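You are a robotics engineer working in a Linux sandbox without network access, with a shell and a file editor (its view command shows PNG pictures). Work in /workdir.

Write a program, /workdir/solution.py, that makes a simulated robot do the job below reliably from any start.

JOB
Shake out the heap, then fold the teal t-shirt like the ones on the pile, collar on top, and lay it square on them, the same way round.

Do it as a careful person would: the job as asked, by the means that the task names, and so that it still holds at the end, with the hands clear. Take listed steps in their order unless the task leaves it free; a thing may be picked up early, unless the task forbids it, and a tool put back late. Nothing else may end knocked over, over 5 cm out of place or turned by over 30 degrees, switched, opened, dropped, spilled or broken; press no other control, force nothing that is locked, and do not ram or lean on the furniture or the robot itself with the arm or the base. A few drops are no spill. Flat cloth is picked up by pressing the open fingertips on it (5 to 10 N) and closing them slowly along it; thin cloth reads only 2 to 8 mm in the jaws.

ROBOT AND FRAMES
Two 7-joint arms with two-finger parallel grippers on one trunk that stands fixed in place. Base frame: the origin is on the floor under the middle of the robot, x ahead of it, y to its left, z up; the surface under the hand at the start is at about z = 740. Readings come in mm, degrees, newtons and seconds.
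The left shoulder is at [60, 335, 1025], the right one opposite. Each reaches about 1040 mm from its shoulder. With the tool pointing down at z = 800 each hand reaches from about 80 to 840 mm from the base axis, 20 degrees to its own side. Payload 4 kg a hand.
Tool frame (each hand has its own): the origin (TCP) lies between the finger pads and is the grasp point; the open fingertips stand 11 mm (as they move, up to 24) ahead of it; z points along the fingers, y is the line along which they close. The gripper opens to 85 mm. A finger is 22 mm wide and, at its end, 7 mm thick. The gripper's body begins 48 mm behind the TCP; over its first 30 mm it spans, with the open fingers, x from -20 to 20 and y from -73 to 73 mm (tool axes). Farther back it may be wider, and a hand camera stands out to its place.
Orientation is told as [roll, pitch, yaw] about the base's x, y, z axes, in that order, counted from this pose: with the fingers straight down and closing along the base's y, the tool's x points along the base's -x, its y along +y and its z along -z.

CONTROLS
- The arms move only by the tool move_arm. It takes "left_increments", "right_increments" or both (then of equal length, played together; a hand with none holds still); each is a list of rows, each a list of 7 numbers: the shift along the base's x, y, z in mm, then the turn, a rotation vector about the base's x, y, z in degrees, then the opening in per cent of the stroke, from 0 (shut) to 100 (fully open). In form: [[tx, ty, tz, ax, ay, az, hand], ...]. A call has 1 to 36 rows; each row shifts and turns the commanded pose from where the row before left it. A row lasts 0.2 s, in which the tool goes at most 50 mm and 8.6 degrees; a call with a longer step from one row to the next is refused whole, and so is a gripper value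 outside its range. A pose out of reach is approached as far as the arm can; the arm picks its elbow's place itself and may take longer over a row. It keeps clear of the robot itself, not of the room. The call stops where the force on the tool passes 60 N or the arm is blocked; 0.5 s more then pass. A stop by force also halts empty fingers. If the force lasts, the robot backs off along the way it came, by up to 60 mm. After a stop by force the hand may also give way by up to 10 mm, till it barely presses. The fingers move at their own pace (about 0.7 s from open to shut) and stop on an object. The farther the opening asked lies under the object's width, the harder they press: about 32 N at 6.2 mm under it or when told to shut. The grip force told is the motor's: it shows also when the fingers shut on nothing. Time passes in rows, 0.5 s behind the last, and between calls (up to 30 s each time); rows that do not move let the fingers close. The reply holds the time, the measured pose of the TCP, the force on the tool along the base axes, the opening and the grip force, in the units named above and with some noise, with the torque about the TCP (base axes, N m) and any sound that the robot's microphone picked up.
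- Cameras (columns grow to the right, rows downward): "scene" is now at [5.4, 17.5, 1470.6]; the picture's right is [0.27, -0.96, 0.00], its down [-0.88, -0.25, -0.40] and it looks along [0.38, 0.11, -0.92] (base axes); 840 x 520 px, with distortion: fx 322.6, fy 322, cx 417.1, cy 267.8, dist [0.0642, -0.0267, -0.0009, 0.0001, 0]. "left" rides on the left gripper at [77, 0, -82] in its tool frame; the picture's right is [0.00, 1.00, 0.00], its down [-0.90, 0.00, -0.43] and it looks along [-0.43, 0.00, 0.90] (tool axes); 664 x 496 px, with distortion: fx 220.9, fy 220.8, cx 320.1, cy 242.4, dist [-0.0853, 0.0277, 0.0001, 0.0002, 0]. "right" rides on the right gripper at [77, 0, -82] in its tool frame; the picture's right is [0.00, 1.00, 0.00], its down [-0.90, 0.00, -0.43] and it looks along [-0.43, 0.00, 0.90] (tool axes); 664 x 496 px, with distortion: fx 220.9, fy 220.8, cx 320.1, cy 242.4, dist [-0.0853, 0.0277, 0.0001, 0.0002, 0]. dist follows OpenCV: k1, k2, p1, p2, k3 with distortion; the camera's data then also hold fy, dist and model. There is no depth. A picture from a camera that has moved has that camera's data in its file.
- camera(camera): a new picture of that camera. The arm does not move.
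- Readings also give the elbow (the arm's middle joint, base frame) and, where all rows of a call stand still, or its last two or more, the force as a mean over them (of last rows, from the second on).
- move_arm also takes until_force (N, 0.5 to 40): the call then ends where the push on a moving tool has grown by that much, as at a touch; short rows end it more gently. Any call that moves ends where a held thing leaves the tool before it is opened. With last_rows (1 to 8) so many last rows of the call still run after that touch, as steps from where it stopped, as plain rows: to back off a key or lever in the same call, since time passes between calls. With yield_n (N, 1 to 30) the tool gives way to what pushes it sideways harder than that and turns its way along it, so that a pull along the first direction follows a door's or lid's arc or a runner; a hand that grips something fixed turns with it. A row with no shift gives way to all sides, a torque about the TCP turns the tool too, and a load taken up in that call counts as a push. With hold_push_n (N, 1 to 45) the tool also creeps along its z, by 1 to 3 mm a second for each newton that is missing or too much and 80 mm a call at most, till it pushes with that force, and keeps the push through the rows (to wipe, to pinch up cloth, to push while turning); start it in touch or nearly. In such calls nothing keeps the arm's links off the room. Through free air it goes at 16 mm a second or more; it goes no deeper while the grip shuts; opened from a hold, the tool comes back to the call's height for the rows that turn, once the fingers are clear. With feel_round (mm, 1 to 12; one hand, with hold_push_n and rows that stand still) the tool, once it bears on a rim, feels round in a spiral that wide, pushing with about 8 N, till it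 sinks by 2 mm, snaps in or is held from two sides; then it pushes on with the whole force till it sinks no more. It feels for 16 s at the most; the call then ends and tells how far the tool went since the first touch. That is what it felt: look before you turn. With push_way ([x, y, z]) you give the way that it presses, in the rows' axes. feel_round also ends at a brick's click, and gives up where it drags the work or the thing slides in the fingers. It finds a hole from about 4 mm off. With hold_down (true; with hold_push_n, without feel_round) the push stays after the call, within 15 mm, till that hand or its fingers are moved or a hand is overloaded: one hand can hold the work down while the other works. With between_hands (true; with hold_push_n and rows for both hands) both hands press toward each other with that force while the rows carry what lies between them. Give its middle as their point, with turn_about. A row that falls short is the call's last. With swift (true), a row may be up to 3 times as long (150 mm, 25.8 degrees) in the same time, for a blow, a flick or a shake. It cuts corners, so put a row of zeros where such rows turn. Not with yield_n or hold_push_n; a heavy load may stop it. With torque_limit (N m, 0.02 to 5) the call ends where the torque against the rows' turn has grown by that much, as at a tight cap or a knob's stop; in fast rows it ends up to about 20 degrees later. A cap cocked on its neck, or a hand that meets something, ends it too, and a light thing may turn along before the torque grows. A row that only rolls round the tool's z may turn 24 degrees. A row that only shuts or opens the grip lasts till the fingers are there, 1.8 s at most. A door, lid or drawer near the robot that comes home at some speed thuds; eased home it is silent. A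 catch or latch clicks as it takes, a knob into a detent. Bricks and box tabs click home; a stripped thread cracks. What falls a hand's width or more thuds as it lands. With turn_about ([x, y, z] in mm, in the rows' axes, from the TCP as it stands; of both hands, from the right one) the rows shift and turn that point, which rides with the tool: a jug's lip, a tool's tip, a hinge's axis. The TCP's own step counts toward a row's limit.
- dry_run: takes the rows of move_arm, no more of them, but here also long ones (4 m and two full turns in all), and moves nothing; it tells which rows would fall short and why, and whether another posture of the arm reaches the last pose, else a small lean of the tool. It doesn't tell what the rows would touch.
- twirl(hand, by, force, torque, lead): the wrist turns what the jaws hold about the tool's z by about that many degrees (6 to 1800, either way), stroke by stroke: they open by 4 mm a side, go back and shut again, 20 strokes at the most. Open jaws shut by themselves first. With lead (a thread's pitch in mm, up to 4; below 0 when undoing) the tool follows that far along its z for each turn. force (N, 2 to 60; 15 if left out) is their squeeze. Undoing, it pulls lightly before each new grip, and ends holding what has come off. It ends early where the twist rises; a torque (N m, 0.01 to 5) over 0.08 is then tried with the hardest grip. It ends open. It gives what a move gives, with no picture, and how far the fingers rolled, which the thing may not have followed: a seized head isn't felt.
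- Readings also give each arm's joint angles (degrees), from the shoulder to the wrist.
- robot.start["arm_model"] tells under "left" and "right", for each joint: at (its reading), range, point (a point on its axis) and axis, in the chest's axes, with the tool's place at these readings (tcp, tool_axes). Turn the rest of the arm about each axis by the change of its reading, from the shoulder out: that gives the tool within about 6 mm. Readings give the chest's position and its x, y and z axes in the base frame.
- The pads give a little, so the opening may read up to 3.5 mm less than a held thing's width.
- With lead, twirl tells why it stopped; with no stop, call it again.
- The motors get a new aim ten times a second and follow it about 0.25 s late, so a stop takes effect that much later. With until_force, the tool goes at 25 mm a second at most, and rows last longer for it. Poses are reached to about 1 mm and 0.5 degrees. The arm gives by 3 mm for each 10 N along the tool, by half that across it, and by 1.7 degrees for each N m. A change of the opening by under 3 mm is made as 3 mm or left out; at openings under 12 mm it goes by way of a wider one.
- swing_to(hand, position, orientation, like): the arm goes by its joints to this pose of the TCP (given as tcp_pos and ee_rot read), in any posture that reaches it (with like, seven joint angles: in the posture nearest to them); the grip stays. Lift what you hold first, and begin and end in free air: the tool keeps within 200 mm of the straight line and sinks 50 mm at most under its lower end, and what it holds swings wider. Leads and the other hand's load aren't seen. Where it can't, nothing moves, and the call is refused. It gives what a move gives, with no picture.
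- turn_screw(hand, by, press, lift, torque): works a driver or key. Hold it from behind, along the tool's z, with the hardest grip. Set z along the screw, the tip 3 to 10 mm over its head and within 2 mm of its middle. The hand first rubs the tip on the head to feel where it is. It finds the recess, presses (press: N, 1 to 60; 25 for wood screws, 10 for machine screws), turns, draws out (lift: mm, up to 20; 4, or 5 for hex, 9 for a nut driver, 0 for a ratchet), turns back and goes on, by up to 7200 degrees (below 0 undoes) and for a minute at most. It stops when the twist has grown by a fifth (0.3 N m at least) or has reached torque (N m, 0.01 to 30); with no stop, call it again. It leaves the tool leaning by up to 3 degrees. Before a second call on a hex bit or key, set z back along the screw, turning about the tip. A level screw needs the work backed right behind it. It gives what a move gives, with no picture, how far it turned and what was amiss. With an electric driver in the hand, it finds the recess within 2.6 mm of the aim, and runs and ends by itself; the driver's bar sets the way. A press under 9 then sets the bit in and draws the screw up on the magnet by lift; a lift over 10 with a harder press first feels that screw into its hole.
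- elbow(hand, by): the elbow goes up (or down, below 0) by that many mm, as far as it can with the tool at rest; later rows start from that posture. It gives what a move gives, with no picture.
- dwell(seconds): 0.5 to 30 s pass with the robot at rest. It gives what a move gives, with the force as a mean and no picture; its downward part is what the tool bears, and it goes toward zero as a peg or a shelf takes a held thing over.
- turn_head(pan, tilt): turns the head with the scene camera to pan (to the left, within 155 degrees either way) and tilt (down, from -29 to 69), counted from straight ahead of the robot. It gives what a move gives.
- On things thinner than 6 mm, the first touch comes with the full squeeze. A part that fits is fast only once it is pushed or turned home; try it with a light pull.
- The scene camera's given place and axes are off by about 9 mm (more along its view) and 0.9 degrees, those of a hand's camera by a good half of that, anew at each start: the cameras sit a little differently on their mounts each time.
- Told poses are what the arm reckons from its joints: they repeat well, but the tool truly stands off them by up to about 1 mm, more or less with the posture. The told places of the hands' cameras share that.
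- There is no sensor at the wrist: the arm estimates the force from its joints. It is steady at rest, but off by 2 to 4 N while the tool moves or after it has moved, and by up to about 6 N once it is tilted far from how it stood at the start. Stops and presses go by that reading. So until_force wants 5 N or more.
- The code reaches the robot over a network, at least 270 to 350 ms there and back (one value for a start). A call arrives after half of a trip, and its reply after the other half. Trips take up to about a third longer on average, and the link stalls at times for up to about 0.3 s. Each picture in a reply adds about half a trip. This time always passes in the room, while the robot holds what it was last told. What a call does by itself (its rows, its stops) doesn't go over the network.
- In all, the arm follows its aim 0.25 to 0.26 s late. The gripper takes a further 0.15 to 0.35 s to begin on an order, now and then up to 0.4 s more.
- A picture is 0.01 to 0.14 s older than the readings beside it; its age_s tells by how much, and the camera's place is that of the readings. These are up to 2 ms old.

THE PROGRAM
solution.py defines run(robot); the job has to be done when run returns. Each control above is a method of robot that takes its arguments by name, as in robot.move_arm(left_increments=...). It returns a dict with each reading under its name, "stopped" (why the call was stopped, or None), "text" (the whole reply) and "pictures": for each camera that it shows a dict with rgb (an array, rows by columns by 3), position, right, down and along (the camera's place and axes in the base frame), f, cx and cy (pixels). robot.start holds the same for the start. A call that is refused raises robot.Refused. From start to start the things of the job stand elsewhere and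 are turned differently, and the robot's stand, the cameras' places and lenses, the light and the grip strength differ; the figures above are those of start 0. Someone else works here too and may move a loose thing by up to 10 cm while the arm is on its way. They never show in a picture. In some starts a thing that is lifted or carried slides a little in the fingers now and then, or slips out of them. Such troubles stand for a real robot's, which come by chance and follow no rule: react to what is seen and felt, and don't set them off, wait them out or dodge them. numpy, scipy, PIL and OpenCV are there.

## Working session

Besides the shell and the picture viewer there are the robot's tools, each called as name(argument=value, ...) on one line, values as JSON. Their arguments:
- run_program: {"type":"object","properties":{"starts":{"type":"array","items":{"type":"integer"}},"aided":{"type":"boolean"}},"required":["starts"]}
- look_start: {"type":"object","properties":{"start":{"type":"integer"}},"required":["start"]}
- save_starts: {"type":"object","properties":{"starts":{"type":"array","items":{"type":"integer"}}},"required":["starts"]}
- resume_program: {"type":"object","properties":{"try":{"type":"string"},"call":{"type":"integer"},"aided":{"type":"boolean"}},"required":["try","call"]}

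Start 0 reads:
clock: 0.0
left_tcp_pos: [500.6, 211.3, 1042.4]
left_ee_rot: [0.0, -0.1, 0.0]
left_force: [0.0, 0.0, 0.0]
left_ft_torque: [0.0, 0.0, 0.0]
left_finger_gap: 85.3
left_grasp_force: 0.1
left_joint angles: [-5.3, 23.8, -30.9, 80.7, 12.2, 78.8, 154.2]
left_elbow: [225.0, 351.0, 1411.2]
right_tcp_pos: [487.5, -240.1, 987.9]
right_ee_rot: [0.0, 0.0, 0.0]
right_force: [0.0, 0.0, 0.0]
right_ft_torque: [0.0, 0.0, 0.0]
right_finger_gap: 85.3
right_grasp_force: 0.0
right_joint angles: [-26.7, 33.4, -62.1, 90.9, 30.3, 74.3, 140.0]
right_elbow: [259.0, -440.0, 1378.8]
chest position: [-0.2, 0.0, 1024.8]
chest axes: [[1.0, -0.0002, 0.0], [0.0002, 1.0, 0.0], [0.0, 0.0, 1.0]]
head pan, tilt: [15.9, 66.5]
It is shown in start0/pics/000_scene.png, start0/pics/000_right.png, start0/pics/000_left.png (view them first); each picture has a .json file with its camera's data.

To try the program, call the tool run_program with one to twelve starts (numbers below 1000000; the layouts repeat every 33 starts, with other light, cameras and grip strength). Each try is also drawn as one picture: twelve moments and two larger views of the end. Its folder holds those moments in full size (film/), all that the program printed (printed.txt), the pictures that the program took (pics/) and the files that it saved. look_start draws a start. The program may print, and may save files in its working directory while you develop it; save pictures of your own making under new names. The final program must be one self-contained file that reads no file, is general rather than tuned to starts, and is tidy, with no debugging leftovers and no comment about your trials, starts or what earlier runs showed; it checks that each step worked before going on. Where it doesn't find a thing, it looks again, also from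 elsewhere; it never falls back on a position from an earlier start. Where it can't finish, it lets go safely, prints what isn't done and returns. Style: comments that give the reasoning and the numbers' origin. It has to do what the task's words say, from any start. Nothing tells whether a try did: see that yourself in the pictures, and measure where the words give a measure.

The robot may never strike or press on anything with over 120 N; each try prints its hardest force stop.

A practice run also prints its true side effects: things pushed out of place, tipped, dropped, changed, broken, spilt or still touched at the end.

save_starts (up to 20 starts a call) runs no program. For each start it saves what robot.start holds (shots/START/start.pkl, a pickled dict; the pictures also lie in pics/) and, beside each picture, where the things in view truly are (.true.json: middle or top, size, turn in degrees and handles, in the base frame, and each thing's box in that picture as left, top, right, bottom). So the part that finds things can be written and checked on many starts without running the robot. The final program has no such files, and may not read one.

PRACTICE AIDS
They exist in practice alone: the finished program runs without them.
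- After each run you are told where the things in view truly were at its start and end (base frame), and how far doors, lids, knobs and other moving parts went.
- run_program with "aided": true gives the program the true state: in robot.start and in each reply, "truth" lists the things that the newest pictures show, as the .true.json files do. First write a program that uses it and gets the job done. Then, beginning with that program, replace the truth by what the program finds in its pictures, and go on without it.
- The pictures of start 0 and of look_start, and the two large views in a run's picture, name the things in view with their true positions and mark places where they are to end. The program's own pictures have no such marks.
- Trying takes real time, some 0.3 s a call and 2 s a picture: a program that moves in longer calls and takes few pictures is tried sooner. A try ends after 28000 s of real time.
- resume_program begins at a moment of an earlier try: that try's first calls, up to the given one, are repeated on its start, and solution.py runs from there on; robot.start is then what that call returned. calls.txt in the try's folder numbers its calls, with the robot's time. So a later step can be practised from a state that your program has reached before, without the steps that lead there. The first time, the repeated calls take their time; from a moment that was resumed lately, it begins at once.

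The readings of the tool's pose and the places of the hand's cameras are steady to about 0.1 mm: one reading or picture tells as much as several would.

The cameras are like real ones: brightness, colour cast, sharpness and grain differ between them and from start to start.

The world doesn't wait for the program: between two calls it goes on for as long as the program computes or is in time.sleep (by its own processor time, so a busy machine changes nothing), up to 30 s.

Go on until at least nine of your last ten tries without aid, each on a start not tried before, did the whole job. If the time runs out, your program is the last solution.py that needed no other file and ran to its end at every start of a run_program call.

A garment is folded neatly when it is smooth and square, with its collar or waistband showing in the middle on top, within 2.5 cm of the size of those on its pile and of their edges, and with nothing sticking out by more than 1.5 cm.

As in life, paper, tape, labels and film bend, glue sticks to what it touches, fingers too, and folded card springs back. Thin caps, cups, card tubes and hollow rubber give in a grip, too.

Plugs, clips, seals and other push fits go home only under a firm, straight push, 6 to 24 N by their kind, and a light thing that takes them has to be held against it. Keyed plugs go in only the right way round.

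```bash
cd /workdir; ls -laR . | head -50; cat start0/pics/*.json; nproc; free -g; python3 -c "import sys,numpy,scipy,cv2,PIL;print(sys.version,numpy.__version__,scipy.__version__,cv2.__version__)"
```

```text
.:
total 16
drwxr-xr-x  4 agent agent 4096 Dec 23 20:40 .
drwxr-xr-x 22 root  root  4096 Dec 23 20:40 ..
drwxr-xr-x  2 agent agent 4096 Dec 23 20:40 pics
drwxr-xr-x  3 agent agent 4096 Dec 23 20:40 start0

./pics:
total 8
drwxr-xr-x 2 agent agent 4096 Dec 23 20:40 .
drwxr-xr-x 4 agent agent 4096 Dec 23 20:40 ..

./start0:
total 12
drwxr-xr-x 3 agent agent 4096 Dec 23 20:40 .
drwxr-xr-x 4 agent agent 4096 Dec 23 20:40 ..
drwxr-xr-x 2 agent agent 4096 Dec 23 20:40 pics

./start0/pics:
total 1308
drwxr-xr-x 2 agent agent   4096 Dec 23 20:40 .
drwxr-xr-x 3 agent agent   4096 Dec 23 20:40 ..
-rw-r--r-- 1 agent agent    270 Jan  1  1970 000_left.json
-rw-r--r-- 1 agent agent 397742 Jan  1  1970 000_left.png
-rw-r--r-- 1 agent agent    273 Jan  1  1970 000_right.json
-rw-r--r-- 1 agent agent 386287 Jan  1  1970 000_right.png
-rw-r--r-- 1 agent agent    270 Jan  1  1970 000_scene.json
-rw-r--r-- 1 agent agent 527198 Jan  1  1970 000_scene.png
{"position": [423.8, 210.8, 1123.7], "right": [0.0003, 1.0, 0.0017], "down": [0.9023, -0.001, 0.4311], "along": [0.4311, 0.0014, -0.9023], "f": 220.9, "cx": 320.1, "cy": 242.4, "fy": 220.8, "dist": [-0.0853, 0.0277, 0.0001, 0.0002, 0], "model": "radial", "age_s": 0.119}{"position": [409.8, -239.4, 1069.5], "right": [-0.0005, 1.0, 0.0019], "down": [0.9026, -0.0003, 0.4303], "along": [0.4303, 0.0019, -0.9026], "f": 220.9, "cx": 320.1, "cy": 242.4, "fy": 220.8, "dist": [-0.0853, 0.0277, 0.0001, 0.0002, 0], "model": "radial", "age_s": 0.116}{"position": [5.4, 17.5, 1470.6], "right": [0.2739, -0.9617, 0.0], "down": [-0.8819, -0.2512, -0.3989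], "along": [0.3836, 0.1093, -0.917], "f": 322.6, "cx": 417.1, "cy": 267.8, "fy": 322.0, "dist": [0.0642, -0.0267, -0.0009, 0.0001, 0], "model": "radial", "age_s": 0.12}2
               total        used        free      shared  buff/cache   available
Mem:               3           0           3           0           0           3
Swap:              0           0           0
3.13.15 (main, Aug  5 2026, 12:25:43) [GCC 15.3.0] 2.3.5 1.16.1 4.12.0
```

View /workdir/start0/pics/000_scene.png

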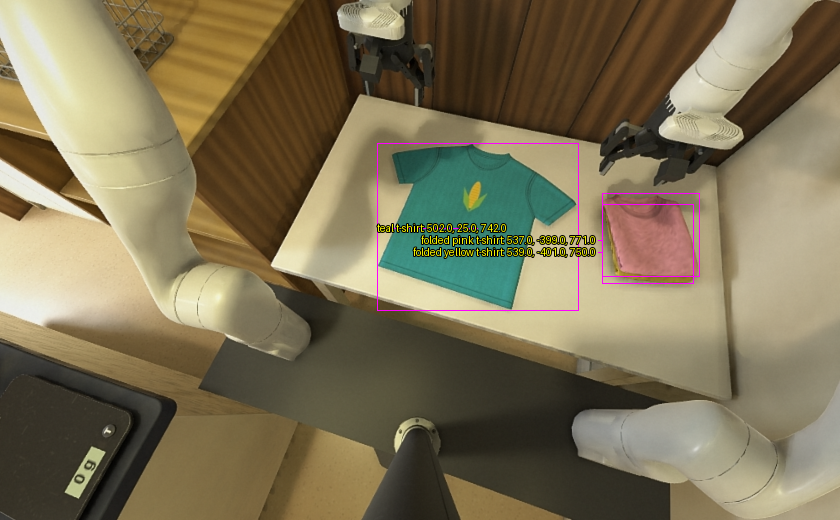

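View /workdir/start0/pics/000_right.png

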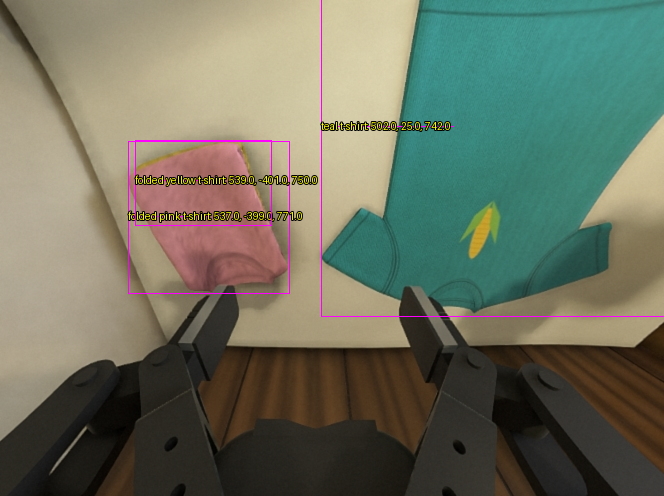

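View /workdir/start0/pics/000_left.png

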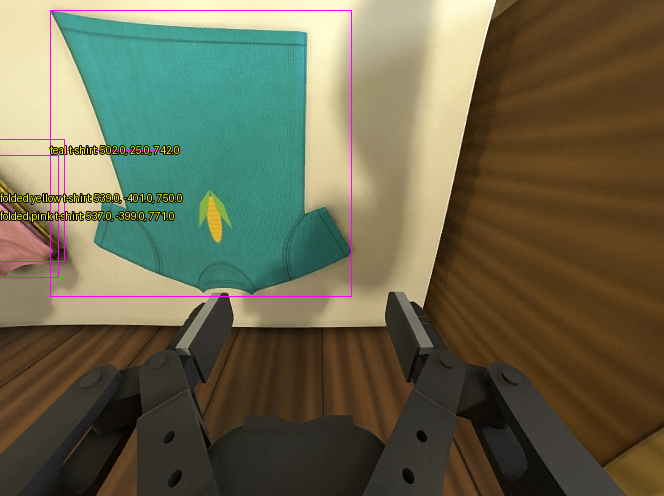

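save_starts(starts=[0,1,2,3,4,5,6,7,8,9,10,11,12,13,14,15,16,17,18,19])

```text
shots/0: start.pkl, pics/000_scene.true.json, pics/000_right.true.json, pics/000_left.true.json
shots/1: start.pkl, pics/000_scene.true.json, pics/000_right.true.json, pics/000_left.true.json
shots/2: start.pkl, pics/000_scene.true.json, pics/000_right.true.json, pics/000_left.true.json
shots/3: start.pkl, pics/000_scene.true.json, pics/000_right.true.json, pics/000_left.true.json
shots/4: start.pkl, pics/000_scene.true.json, pics/000_right.true.json, pics/000_left.true.json
shots/5: start.pkl, pics/000_scene.true.json, pics/000_right.true.json, pics/000_left.true.json
shots/6: start.pkl, pics/000_scene.true.json, pics/000_right.true.json, pics/000_left.true.json
shots/7: start.pkl, pics/000_scene.true.json, pics/000_right.true.json, pics/000_left.true.json
shots/8: start.pkl, pics/000_scene.true.json, pics/000_right.true.json, pics/000_left.true.json
shots/9: start.pkl, pics/000_scene.true.json, pics/000_right.true.json, pics/000_left.true.json
shots/10: start.pkl, pics/000_scene.true.json, pics/000_right.true.json, pics/000_left.true.json
shots/11: start.pkl, pics/000_scene.true.json, pics/000_right.true.json, pics/000_left.true.json
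shots/12: start.pkl, pics/000_scene.true.json, pics/000_right.true.json, pics/000_left.true.json
shots/13: start.pkl, pics/000_scene.true.json, pics/000_right.true.json, pics/000_left.true.json
shots/14: start.pkl, pics/000_scene.true.json, pics/000_right.true.json, pics/000_left.true.json
shots/15: start.pkl, pics/000_scene.true.json, pics/000_right.true.json, pics/000_left.true.json
shots/16: start.pkl, pics/000_scene.true.json, pics/000_right.true.json, pics/000_left.true.json
shots/17: start.pkl, pics/000_scene.true.json, pics/000_right.true.json, pics/000_left.true.json
shots/18: start.pkl, pics/000_scene.true.json, pics/000_right.true.json, pics/000_left.true.json
shots/19: start.pkl, pics/000_scene.true.json, pics/000_right.true.json, pics/000_left.true.json
```

look_start(start=1)

```text
clock: 0.0
left_tcp_pos: [493.5, 227.5, 1029.4]
left_ee_rot: [0.0, 0.0, 0.0]
left_force: [0.0, 0.0, 0.0]
left_ft_torque: [0.0, 0.0, 0.0]
left_finger_gap: 85.2
left_grasp_force: 0.0
left_joint angles: [-6.6, 22.4, -29.1, 84.6, 11.0, 75.8, 156.7]
left_elbow: [216.0, 353.8, 1415.2]
right_tcp_pos: [428.0, -167.7, 1081.1]
right_ee_rot: [0.0, 0.0, 0.0]
right_force: [0.0, 0.0, 0.0]
right_ft_torque: [0.0, 0.0, 0.0]
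right_finger_gap: 85.2
right_grasp_force: 0.0
right_joint angles: [-9.2, 17.5, -45.0, 84.6, 12.3, 83.0, 144.0]
right_elbow: [179.1, -357.0, 1427.0]
chest position: [0.2, -0.0, 1024.8]
chest axes: [[1.0, 0.0, 0.0], [0.0, 1.0, 0.0], [0.0, 0.0, 1.0]]
head pan, tilt: [13.4, 62.0]
pictures: runs/002_start1/pics/000_scene.png, runs/002_start1/pics/000_right.png, runs/002_start1/pics/000_left.png
```

save_starts(starts=[20,21,22,23,24,25,26,27,28,29,30,31,32,33,34,66])

```text
shots/20: start.pkl, pics/000_scene.true.json, pics/000_right.true.json, pics/000_left.true.json
shots/21: start.pkl, pics/000_scene.true.json, pics/000_right.true.json, pics/000_left.true.json
shots/22: start.pkl, pics/000_scene.true.json, pics/000_right.true.json, pics/000_left.true.json
shots/23: start.pkl, pics/000_scene.true.json, pics/000_right.true.json, pics/000_left.true.json
shots/24: start.pkl, pics/000_scene.true.json, pics/000_right.true.json, pics/000_left.true.json
shots/25: start.pkl, pics/000_scene.true.json, pics/000_right.true.json, pics/000_left.true.json
shots/26: start.pkl, pics/000_scene.true.json, pics/000_right.true.json, pics/000_left.true.json
shots/27: start.pkl, pics/000_scene.true.json, pics/000_right.true.json, pics/000_left.true.json
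shots/28: start.pkl, pics/000_scene.true.json, pics/000_right.true.json, pics/000_left.true.json
shots/29: start.pkl, pics/000_scene.true.json, pics/000_right.true.json, pics/000_left.true.json
shots/30: start.pkl, pics/000_scene.true.json, pics/000_right.true.json, pics/000_left.true.json
shots/31: start.pkl, pics/000_scene.true.json, pics/000_right.true.json, pics/000_left.true.json
shots/32: start.pkl, pics/000_scene.true.json, pics/000_right.true.json, pics/000_left.true.json
shots/33: start.pkl, pics/000_scene.true.json, pics/000_right.true.json, pics/000_left.true.json
shots/34: start.pkl, pics/000_scene.true.json, pics/000_right.true.json, pics/000_left.true.json
shots/66: start.pkl, pics/000_scene.true.json, pics/000_right.true.json, pics/000_left.true.json
```

```bash
cd /workdir; cat shots/0/pics/000_scene.true.json; echo; cat shots/1/pics/000_scene.true.json; echo; python3 -c "
import pickle
d=pickle.load(open('shots/0/start.pkl','rb'))
for k,v in d.items():
    if k=='pictures':
        for c,p in v.items(): print(c,{a:(b if a!='rgb' else b.shape) for a,b in p.items()})
    else: print(k,':',v)
"
```

```text
{"time_s": 0.0, "things": [{"name": "teal t-shirt", "centre": [502.0, 25.0, 742.0], "corners": [[629.0, 271.0, 743.0], [279.0, 202.0, 742.0], [263.0, -131.0, 742.0], [605.0, -233.0, 743.0]], "top_z": 749.0, "own_corners": [[279.0, 202.0, 742.0], [263.0, -131.0, 742.0], [605.0, -233.0, 743.0], [629.0, 271.0, 743.0]], "lies_open": 1.0, "neck": [705.0, 15.0, 742.0], "box": [377, 143, 578, 310]}, {"name": "folded pink t-shirt", "centre": [537.0, -399.0, 771.0], "size": [189.0, 229.0, 21.0], "yaw": -76.0, "tilt": 0, "foot_top_z": [761.0, 782.0], "box": [602, 193, 699, 276]}, {"name": "folded yellow t-shirt", "centre": [539.0, -401.0, 750.0], "size": [189.0,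 229.0, 21.0], "yaw": -78.0, "tilt": 0, "foot_top_z": [738.0, 762.0], "box": [602, 204, 693, 283]}]}
{"time_s": 0.0, "things": [{"name": "teal t-shirt", "centre": [460.0, 59.0, 742.0], "corners": [[584.0, 307.0, 743.0], [235.0, 234.0, 742.0], [223.0, -99.0, 742.0], [566.0, -198.0, 743.0]], "top_z": 748.0, "own_corners": [[235.0, 234.0, 742.0], [223.0, -99.0, 742.0], [566.0, -198.0, 743.0], [584.0, 307.0, 743.0]], "lies_open": 1.0, "neck": [663.0, 51.0, 742.0], "box": [330, 167, 576, 378]}, {"name": "folded pink t-shirt", "centre": [477.0, -346.0, 771.0], "size": [189.0, 229.0, 21.0], "yaw": -111.0, "tilt": 0, "foot_top_z": [761.0, 782.0], "box": [592, 221, 716, 342]}, {"name": "folded yellow t-shirt", "centre": [472.0, -350.0, 750.0], "size": [189.0, 229.0, 21.0], "yaw": -113.0, "tilt": 0, "foot_top_z": [738.0, 762.0], "box": [588, 276, 714, 350]}]}
stopped : None
text : clock: 0.0
left_tcp_pos: [500.6, 211.3, 1042.4]
left_ee_rot: [0.0, -0.1, 0.0]
left_force: [0.0, 0.0, 0.0]
left_ft_torque: [0.0, 0.0, 0.0]
left_finger_gap: 85.3
left_grasp_force: 0.1
left_joint angles: [-5.3, 23.8, -30.9, 80.7, 12.2, 78.8, 154.2]
left_elbow: [225.0, 351.0, 1411.2]
right_tcp_pos: [487.5, -240.1, 987.9]
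right_ee_rot: [0.0, 0.0, 0.0]
right_force: [0.0, 0.0, 0.0]
right_ft_torque: [0.0, 0.0, 0.0]
right_finger_gap: 85.3
right_grasp_force: 0.0
right_joint angles: [-26.7, 33.4, -62.1, 90.9, 30.3, 74.3, 140.0]
right_elbow: [259.0, -440.0, 1378.8]
chest position: [-0.2, 0.0, 1024.8]
chest axes: [[1.0, -0.0002, 0.0], [0.0002, 1.0, 0.0], [0.0, 0.0, 1.0]]
head pan, tilt: [15.9, 66.5]
clock : 0.0
left_tcp_pos : [500.6, 211.3, 1042.4]
left_ee_rot : [0.0, -0.1, 0.0]
left_force : [0.0, 0.0, 0.0]
left_ft_torque : [0.0, 0.0, 0.0]
left_finger_gap : 85.3
left_grasp_force : 0.1
left_joint angles : [-5.3, 23.8, -30.9, 80.7, 12.2, 78.8, 154.2]
left_elbow : [225.0, 351.0, 1411.2]
right_tcp_pos : [487.5, -240.1, 987.9]
right_ee_rot : [0.0, 0.0, 0.0]
right_force : [0.0, 0.0, 0.0]
right_ft_torque : [0.0, 0.0, 0.0]
right_finger_gap : 85.3
right_grasp_force : 0.0
right_joint angles : [-26.7, 33.4, -62.1, 90.9, 30.3, 74.3, 140.0]
right_elbow : [259.0, -440.0, 1378.8]
chest position : [-0.2, 0.0, 1024.8]
chest axes : [[1.0, -0.0002, 0.0], [0.0002, 1.0, 0.0], [0.0, 0.0, 1.0]]
head pan, tilt : [15.9, 66.5]
scene {'position': array([   5.4,   17.5, 1470.6]), 'right': array([ 0.2739, -0.9617,  0.    ]), 'down': array([-0.8819, -0.2512, -0.3989]), 'along': array([ 0.3836,  0.1093, -0.917 ]), 'f': 322.6, 'cx': 417.1, 'cy': 267.8, 'fy': 322.0, 'dist': array([ 0.0642, -0.0267, -0.0009,  0.0001,  0.    ]), 'model': 'radial', 'age_s': 0.12, 'rgb': (520, 840, 3)}
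right {'position': array([ 409.8, -239.4, 1069.5]), 'right': array([-5.0e-04,  1.0e+00,  1.9e-03]), 'down': array([ 9.026e-01, -3.000e-04,  4.303e-01]), 'along': array([ 0.4303,  0.0019, -0.9026]), 'f': 220.9, 'cx': 320.1, 'cy': 242.4, 'fy': 220.8, 'dist': array([-0.0853,  0.0277,  0.0001,  0.0002,  0.    ]), 'model': 'radial', 'age_s': 0.116, 'rgb': (496, 664, 3)}
left {'position': array([ 423.8,  210.8, 1123.7]), 'right': array([3.0e-04, 1.0e+00, 1.7e-03]), 'down': array([ 0.9023, -0.001 ,  0.4311]), 'along': array([ 0.4311,  0.0014, -0.9023]), 'f': 220.9, 'cx': 320.1, 'cy': 242.4, 'fy': 220.8, 'dist': array([-0.0853,  0.0277,  0.0001,  0.0002,  0.    ]), 'model': 'radial', 'age_s': 0.119, 'rgb': (496, 664, 3)}
arm_model : {'left': {'at': [-5.26, 23.77, -30.86, 80.66, 12.19, 78.84, 154.23], 'range': [[-175.0, 175.0], [-126.0, 126.0], [-175.0, 175.0], [2.0, 145.0], [-175.0, 175.0], [-117.0, 117.0], [-175.0, 175.0]], 'point': [[60.0, 330.0, -128.4], [59.5, 335.4, 0.0], [143.4, 349.5, 192.5], [225.3, 351.5, 386.4], [407.0, 256.8, 347.5], [500.5, 211.4, 327.1], [500.6, 211.3, 159.6]], 'axis': [[0.0, 0.0, -1.0], [-0.0917, 0.9958, 0.0], [0.4013, 0.037, 0.9152], [0.3887, 0.8979, -0.2067], [0.8835, -0.4269, -0.1929], [0.4352, 0.9004, 0.0005], [0.0009, 0.0001, -1.0]], 'slides': [False, False, False, False, False, False, False], 'tcp': [500.7, 211.3, 17.6], 'tool_axes': [[-1.0, 0.0005, -0.0009], [0.0005, 1.0, 0.0001], [0.0009, 0.0001, -1.0]]}, 'right': {'at': [-26.67, 33.37, -62.13, 90.93, 30.33, 74.29, 140.02], 'range': [[-175.0, 175.0], [-126.0, 126.0], [-175.0, 175.0], [2.0, 145.0], [-175.0, 175.0], [-117.0, 117.0], [-175.0, 175.0]], 'point': [[60.0, -330.0, -128.4], [57.6, -334.8, 0.0], [158.1, -392.4, 175.7], [258.7, -439.6, 354.5], [409.5, -305.9, 301.2], [487.5, -240.2, 272.5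], [487.5, -240.0, 105.1]], 'axis': [[0.0, 0.0, 1.0], [0.4488, 0.8936, 0.0], [-0.4915, 0.2468, -0.8352], [-0.45, 0.7491, 0.4862], [-0.7376, -0.6187, 0.2706], [-0.6427, 0.7662, 0.0], [-0.0001, -0.0001, 1.0]], 'slides': [False, False, False, False, False, False, False], 'tcp': [487.5, -240.0, -37.0], 'tool_axes': [[-1.0, -0.0001, -0.0001], [-0.0001, 1.0, 0.0001], [0.0001, 0.0001, -1.0]]}}
```

```bash
cd /workdir; mkdir -p dev; cat > dev/mont.py <<'E'
import pickle,cv2,numpy as np,json
ids=list(range(35))+[66]
for k in range(3):
    ims=[]
    for i in ids[k*12:k*12+12]:
        d=pickle.load(open(f'shots/{i}/start.pkl','rb'))
        im=cv2.cvtColor(d['pictures']['scene']['rgb'],cv2.COLOR_RGB2BGR)
        im=cv2.resize(im,(630,390),interpolation=cv2.INTER_AREA)
        cv2.putText(im,str(i),(5,30),0,1,(0,0,255),2)
        ims.append(im)
    M=np.vstack([np.hstack(ims[r*3:r*3+3]) for r in range(4)])
    cv2.imwrite(f'dev/m{k}.jpg',M)
for i in ids:
    t=json.load(open(f'shots/{i}/pics/000_scene.true.json'))['things']
    print(i,[(x['name'],x['centre'],x.get('neck'),x.get('lies_open'),x.get('top_z'),x.get('size'),x.get('yaw')) for x in t])
E
python3 dev/mont.py | sed 's/None, //g; s/\.0//g; s/ t-shirt//g'
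```

```text
0 [('teal', [502, 25, 742], [705, 15, 742], 1, 749, None), ('folded pink', [537, -399, 771], [189, 229, 21], -76), ('folded yellow', [539, -401, 750], [189, 229, 21], -78)]
1 [('teal', [460, 59, 742], [663, 51, 742], 1, 748, None), ('folded pink', [477, -346, 771], [189, 229, 21], -111), ('folded yellow', [472, -350, 750], [189, 229, 21], -113)]
2 [('teal', [461, 45, 742], [664, 57, 742], 1, 749, None), ('folded pink', [535, -407, 771], [189, 229, 21], -103), ('folded yellow', [531, -417, 750], [189, 229, 21], -105)]
3 [('teal', [503, -10, 742], [706, -14, 742], 1, 752, None), ('folded pink', [441, -406, 771], [189, 229, 21], -101), ('folded yellow', [438, -417, 750], [189, 229, 21], -104)]
4 [('teal', [450, -67, 742], [653, -61, 742], 1, 748, None), ('folded pink', [474, -519, 771], [189, 229, 21], -82), ('folded yellow', [476, -522, 750], [189, 229, 21], -85)]
5 [('teal', [476, 11, 742], [677, 37, 742], 1, 749, None), ('folded pink', [418, -393, 771], [189, 229, 21], -80), ('folded yellow', [420, -395, 750], [189, 229, 21], -82)]
6 [('teal', [498, -27, 742], [701, -32, 742], 1, 748, None), ('folded pink', [410, -454, 771], [189, 229, 21], -100), ('folded yellow', [407, -467, 750], [189, 229, 21], -102)]
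7 [('teal', [486, -26, 742], [689, -29, 742], 1, 748, None), ('folded pink', [424, -418, 771], [189, 229, 21], -101), ('folded yellow', [420, -430, 750], [189, 229, 21], -103)]
8 [('teal', [462, 22, 742], [665, 10, 742], 1, 748, None), ('folded pink', [479, -423, 771], [189, 229, 21], -90), ('folded yellow', [478, -433, 750], [189, 229, 21], -93)]
9 [('teal', [487, 18, 742], [686, 59, 742], 1, 748, None), ('folded pink', [417, -378, 771], [189, 229, 21], -75), ('folded yellow', [419, -381, 750], [189, 229, 21], -77)]
10 [('teal', [497, 0, 742], [696, 39, 742], 1, 749, None), ('folded pink', [428, -423, 771], [189, 229, 21], -84), ('folded yellow', [430, -428, 750], [189, 229, 21], -87)]
11 [('teal', [492, -19, 742], [694, -42, 742], 1, 750, None), ('folded pink', [565, -429, 771], [189, 229, 21], -89), ('folded yellow', [564, -438, 750], [189, 229, 21], -92)]
12 [('teal', [494, -1, 742], [694, -35, 742], 1, 748, None), ('folded pink', [463, -443, 771], [189, 229, 21], -88), ('folded yellow', [462, -451, 750], [189, 229, 21], -91)]
13 [('teal', [485, 73, 742], [688, 79, 742], 1, 748, None), ('folded pink', [451, -366, 771], [189, 229, 21], -87), ('folded yellow', [451, -373, 750], [189, 229, 21], -90)]
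14 [('teal', [466, 17, 742], [669, 25, 742], 1, 748, None), ('folded pink', [497, -425, 771], [189, 229, 21], -96), ('folded yellow', [494, -438, 750], [189, 229, 21], -99)]
15 [('teal', [475, 13, 742], [677, -2, 742], 1, 748, None), ('folded pink', [378, -373, 771], [189, 229, 21], -97), ('folded yellow', [376, -387, 750], [189, 229, 21], -100)]
16 [('teal', [493, 55, 742], [693, 21, 742], 1, 748, None), ('folded pink', [470, -341, 771], [189, 229, 21], -99), ('folded yellow', [467, -355, 750], [189, 229, 21], -102)]
17 [('teal', [505, 1, 742], [707, -15, 742], 1, 749, None), ('folded pink', [515, -390, 771], [189, 229, 21], -79), ('folded yellow', [517, -392, 750], [189, 229, 21], -82)]
18 [('teal', [491, -68, 742], [693, -53, 742], 1, 748, None), ('folded pink', [362, -480, 771], [189, 229, 21], -88), ('folded yellow', [361, -488, 750], [189, 229, 21], -91)]
19 [('teal', [485, 48, 742], [686, 18, 742], 1, 748, None), ('folded pink', [400, -415, 771], [189, 229, 21], -94), ('folded yellow', [398, -427, 750], [189, 229, 21], -96)]
20 [('teal', [487, 12, 742], [690, 11, 742], 1, 748, None), ('folded pink', [457, -395, 771], [189, 229, 21], -109), ('folded yellow', [452, -400, 750], [189, 229, 21], -112)]
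21 [('teal', [447, 44, 742], [650, 50, 742], 1, 748, None), ('folded pink', [507, -414, 771], [189, 229, 21], -96), ('folded yellow', [505, -428, 750], [189, 229, 21], -98)]
22 [('teal', [500, 3, 742], [701, -22, 742], 1, 749, None), ('folded pink', [423, -429, 771], [189, 229, 21], -85), ('folded yellow', [425, -435, 750], [189, 229, 21], -88)]
23 [('teal', [503, 7, 742], [705, 24, 742], 1, 748, None), ('folded pink', [377, -377, 771], [189, 229, 21], -76), ('folded yellow', [379, -379, 750], [189, 229, 21], -79)]
24 [('teal', [488, 9, 742], [688, -24, 742], 1, 748, None), ('folded pink', [497, -398, 771], [189, 229, 21], -99), ('folded yellow', [494, -412, 750], [189, 229, 21], -101)]
25 [('teal', [527, -58, 742], [719, -122, 742], 1, 749, None), ('folded pink', [504, -513, 771], [189, 229, 21], -80), ('folded yellow', [507, -515, 750], [189, 229, 21], -82)]
26 [('teal', [482, 41, 742], [682, 6, 742], 1, 748, None), ('folded pink', [478, -386, 771], [189, 229, 21], -93), ('folded yellow', [476, -397, 750], [189, 229, 21], -95)]
27 [('teal', [472, 108, 742], [673, 135, 742], 1, 750, None), ('folded pink', [513, -355, 771], [189, 229, 21], -100), ('folded yellow', [510, -368, 750], [189, 229, 21], -102)]
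28 [('teal', [499, -7, 742], [698, 34, 742], 1, 750, None), ('folded pink', [390, -417, 771], [189, 229, 21], -84), ('folded yellow', [392, -422, 750], [189, 229, 21], -87)]
29 [('teal', [497, 72, 742], [696, 32, 742], 1, 750, None), ('folded pink', [515, -367, 771], [189, 229, 21], -82), ('folded yellow', [517, -371, 750], [189, 229, 21], -84)]
30 [('teal', [491, 48, 742], [693, 24, 742], 1, 750, None), ('folded pink', [377, -336, 771], [189, 229, 21], -93), ('folded yellow', [375, -348, 750], [189, 229, 21], -96)]
31 [('teal', [462, -52, 742], [665, -49, 742], 1, 748, None), ('folded pink', [445, -491, 771], [189, 229, 21], -89), ('folded yellow', [444, -499, 750], [189, 229, 21], -92)]
32 [('teal', [495, 2, 742], [697, 18, 742], 1, 748, None), ('folded pink', [519, -399, 771], [189, 229, 21], -107), ('folded yellow', [515, -406, 750], [189, 229, 21], -110)]
33 [('teal', [502, 25, 742], [705, 15, 742], 1, 749, None), ('folded pink', [537, -399, 771], [189, 229, 21], -76), ('folded yellow', [539, -401, 750], [189, 229, 21], -78)]
34 [('teal', [460, 59, 742], [663, 51, 742], 1, 748, None), ('folded pink', [477, -346, 771], [189, 229, 21], -111), ('folded yellow', [471, -350, 750], [189, 229, 21], -113)]
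66 [('teal', [502, 25, 742], [705, 15, 742], 1, 749, None), ('folded pink', [537, -399, 771], [189, 229, 21], -76), ('folded yellow', [539, -401, 750], [189, 229, 21], -78)]
```

View /workdir/dev/m0.jpg

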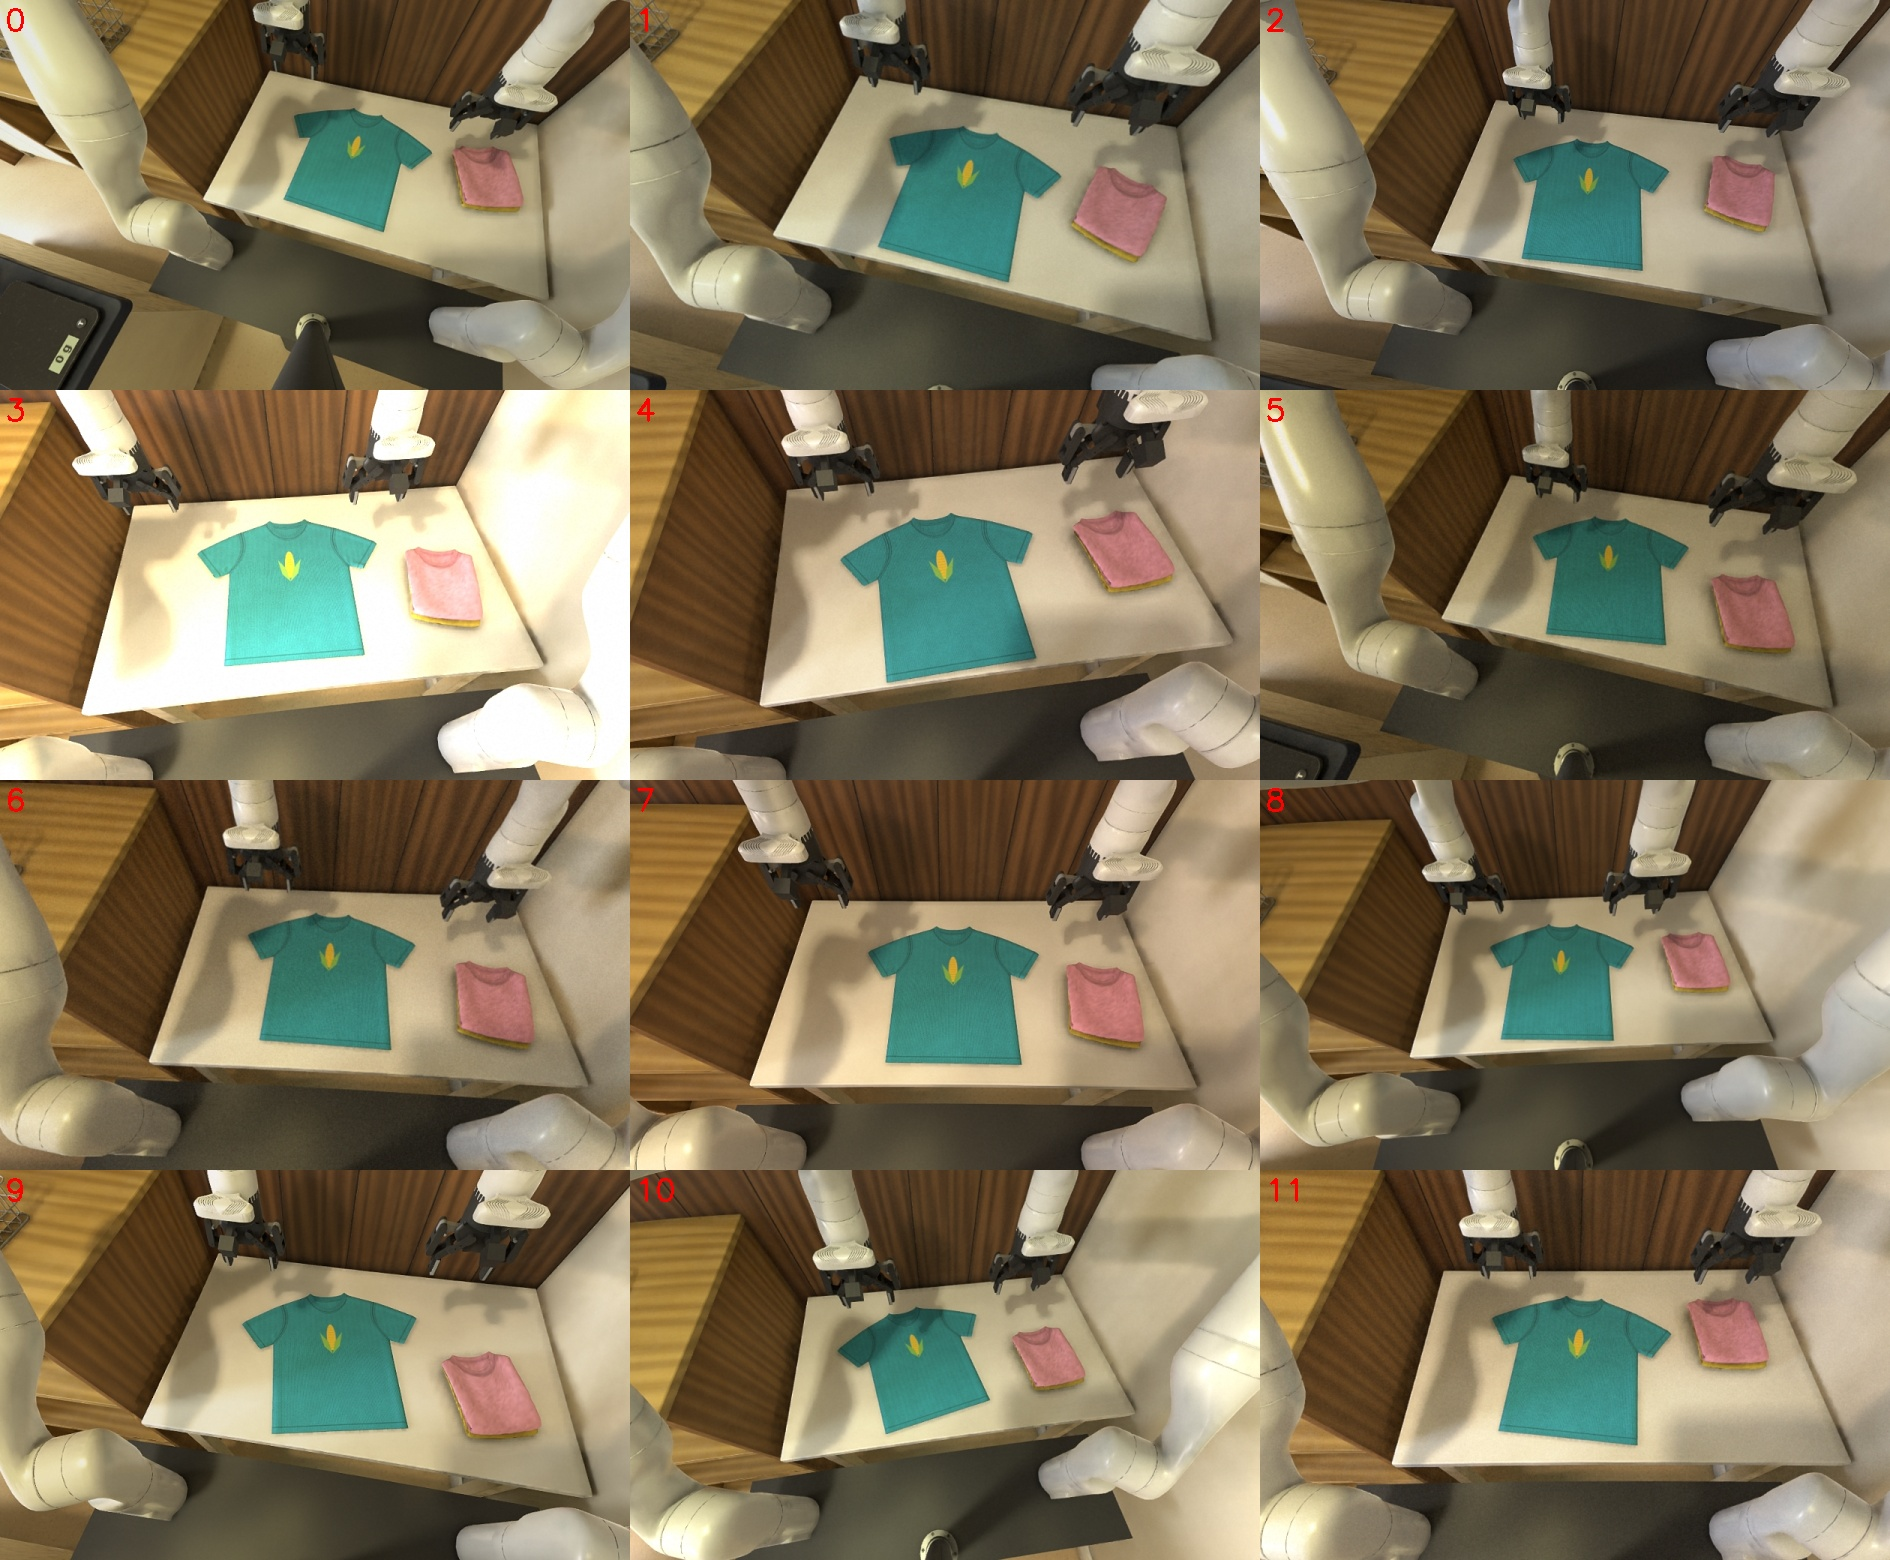

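View /workdir/dev/m2.jpg

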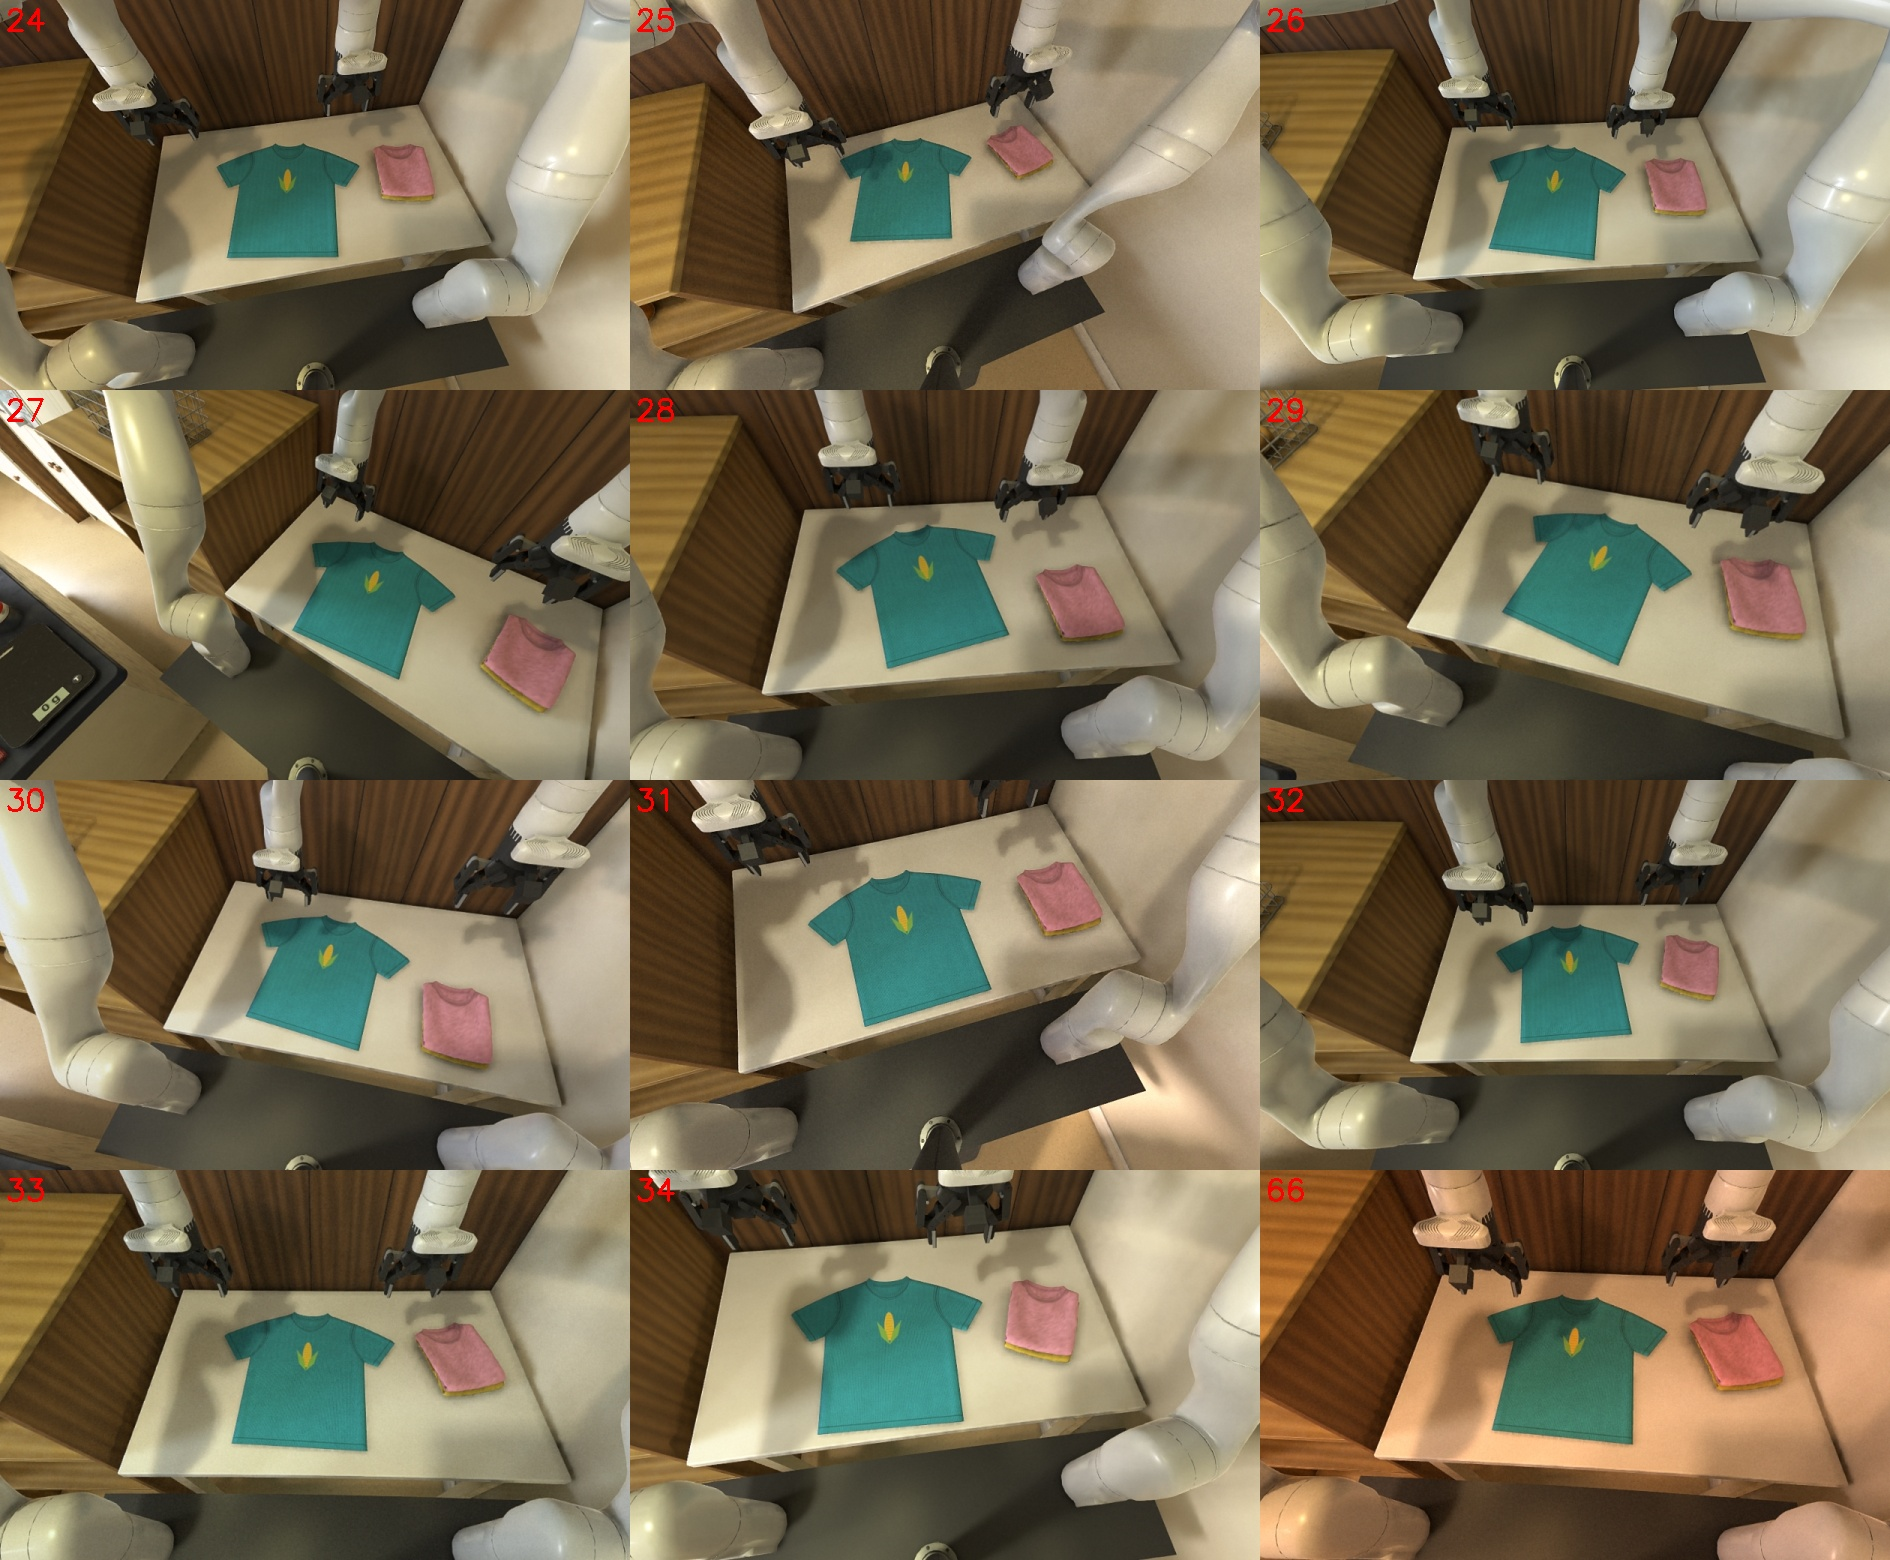

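```bash
cd /workdir; cat > solution.py <<'E'
import pickle
def run(robot):
    print(robot.start.get('truth'))
    print([a for a in dir(robot) if not a.startswith('_')])
    r=robot.turn_head(pan=-10,tilt=60)
    print(r['text'], r['pictures'].keys())
    r=robot.dwell(seconds=2)
    print(r['text'], r['pictures'].keys())
    r=robot.camera(camera='scene')
    print(r['text'], r['pictures'].keys())
    r=robot.move_arm(right_increments=[[0,-30,0,0,0,0,100]]*4)
    print(r['text'], r['pictures'].keys())
    print(r.get('truth'))
    r=robot.camera(camera='right')
E
```

```text
(no output)
```

run_program(starts=[0], aided=true)

```text
start 0: the program ran to its end; ended at 7 s after 5 calls; force stops 0; side effects: none; picture: runs/004_start0/film.png
truly, at the start (base frame, mm): teal t-shirt middle [502.0, 25.0, 742.0], its own corners (two of the hem, then the upper outer ends) [[279.0, 202.0, 742.0], [263.0, -131.0, 742.0], [605.0, -233.0, 743.0], [629.0, 271.0, 743.0]], the middle of its top edge [705.0, 15.0, 742.0], 100% lying open; folded pink t-shirt middle [537.0, -399.0, 771.0], turned -76.0 degrees; folded yellow t-shirt middle [539.0, -401.0, 750.0], turned -78.0 degrees
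truly, at the end (base frame, mm): teal t-shirt middle [502.0, 25.0, 742.0], its own corners (two of the hem, then the upper outer ends) [[279.0, 202.0, 742.0], [263.0, -131.0, 742.0], [605.0, -233.0, 743.0], [629.0, 271.0, 743.0]], the middle of its top edge [705.0, 15.0, 742.0], 100% lying open; folded pink t-shirt middle [537.0, -399.0, 771.0], turned -76.0 degrees; folded yellow t-shirt middle [539.0, -401.0, 750.0], turned -78.0 degrees
asp_force: 0.1
right_joint angles: [-26.7, 33.4, -62.1, 90.9, 30.3, 74.3, 140.0]
right_elbow: [259.0, -440.0, 1378.8]
chest position: [-0.2, 0.0, 1024.8]
chest axes: [[1.0, 0.0, 0.0], [0.0, 1.0, 0.0], [0.0, 0.0, 1.0]]
head pan, tilt: [-10.0, 59.9] dict_keys([])
clock: 4.3
left_tcp_pos: [500.6, 211.4, 1042.4]
left_ee_rot: [0.0, -0.1, 0.0]
left_force: [-0.1, 0.0, -0.1]
left_mean force: [-0.14, 0.0, -0.07]
left_ft_torque: [0.0, -0.01, 0.0]
left_finger_gap: 85.3
left_grasp_force: 0.0
left_joint angles: [-5.3, 23.8, -30.9, 80.7, 12.2, 78.8, 154.2]
left_elbow: [225.0, 351.8, 1411.0]
right_tcp_pos: [487.6, -240.0, 987.9]
right_ee_rot: [0.0, 0.0, 0.0]
right_force: [0.0, 0.0, 0.0]
right_mean force: [0.0, -0.02, 0.02]
right_ft_torque: [0.0, -0.01, 0.0]
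right_finger_gap: 85.3
right_grasp_force: 0.0
right_joint angles: [-26.7, 33.4, -62.1, 90.9, 30.3, 74.3, 140.0]
right_elbow: [259.0, -440.0, 1378.8]
chest position: [-0.2, 0.0, 1024.8]
chest axes: [[1.0, 0.0, 0.0], [0.0, 1.0, 0.0], [0.0, 0.0, 1.0]]
head pan, tilt: [-10.0, 59.9] dict_keys([])
taken dict_keys(['scene'])
clock: 6.5
left_tcp_pos: [500.6, 211.3, 1042.4]
left_ee_rot: [0.0, -0.1, 0.0]
left_force: [-0.2, 0.4, 0.0]
left_ft_torque: [-0.03, -0.01, -0.03]
left_finger_gap: 85.3
left_grasp_force: 0.2
left_joint angles: [-5.3, 23.8, -30.9, 80.7, 12.2, 78.8, 154.2]
left_elbow: [225.0, 351.8, 1411.0]
right_tcp_pos: [487.4, -360.2, 988.1]
right_ee_rot: [0.2, 0.0, 0.0]
right_force: [0.3, 1.3, -1.5]
right_ft_torque: [-0.24, 0.09, -0.1]
right_finger_gap: 85.3
right_grasp_force: 0.0
right_joint angles: [-44.4, 33.1, -64.2, 92.4, 30.6, 74.0, 155.2]
right_elbow: [215.1, -493.9, 1379.9]
right joints allow a turn about the tool's z of: [360.0, -50.0]
chest position: [-0.2, 0.0, 1024.8]
chest axes: [[1.0, 0.0, 0.0], [0.0, 1.0, 0.0], [0.0, 0.0, 1.0]]
head pan, tilt: [-10.0, 59.9] dict_keys([])
[{'name': 'teal t-shirt', 'centre': [502.0, 25.0, 742.0], 'corners': [[629.0, 271.0, 743.0], [279.0, 202.0, 742.0], [263.0, -131.0, 742.0], [605.0, -233.0, 743.0]], 'top_z': 749.0, 'own_corners': [[279.0, 202.0, 742.0], [263.0, -131.0, 742.0], [605.0, -233.0, 743.0], [629.0, 271.0, 743.0]], 'lies_open': 1.0, 'neck': [705.0, 15.0, 742.0]}, {'name': 'folded pink t-shirt', 'centre': [537.0, -399.0, 771.0], 'size': [189.0, 229.0, 21.0], 'yaw': -76.0, 'tilt': 0, 'foot_top_z': [761.0, 782.0]}, {'name': 'folded yellow t-shirt', 'centre': [539.0, -401.0, 750.0], 'size': [189.0, 229.0, 21.0], 'yaw': -78.0, 'tilt': 0, 'foot_top_z': [738.0, 762.0]}]
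```

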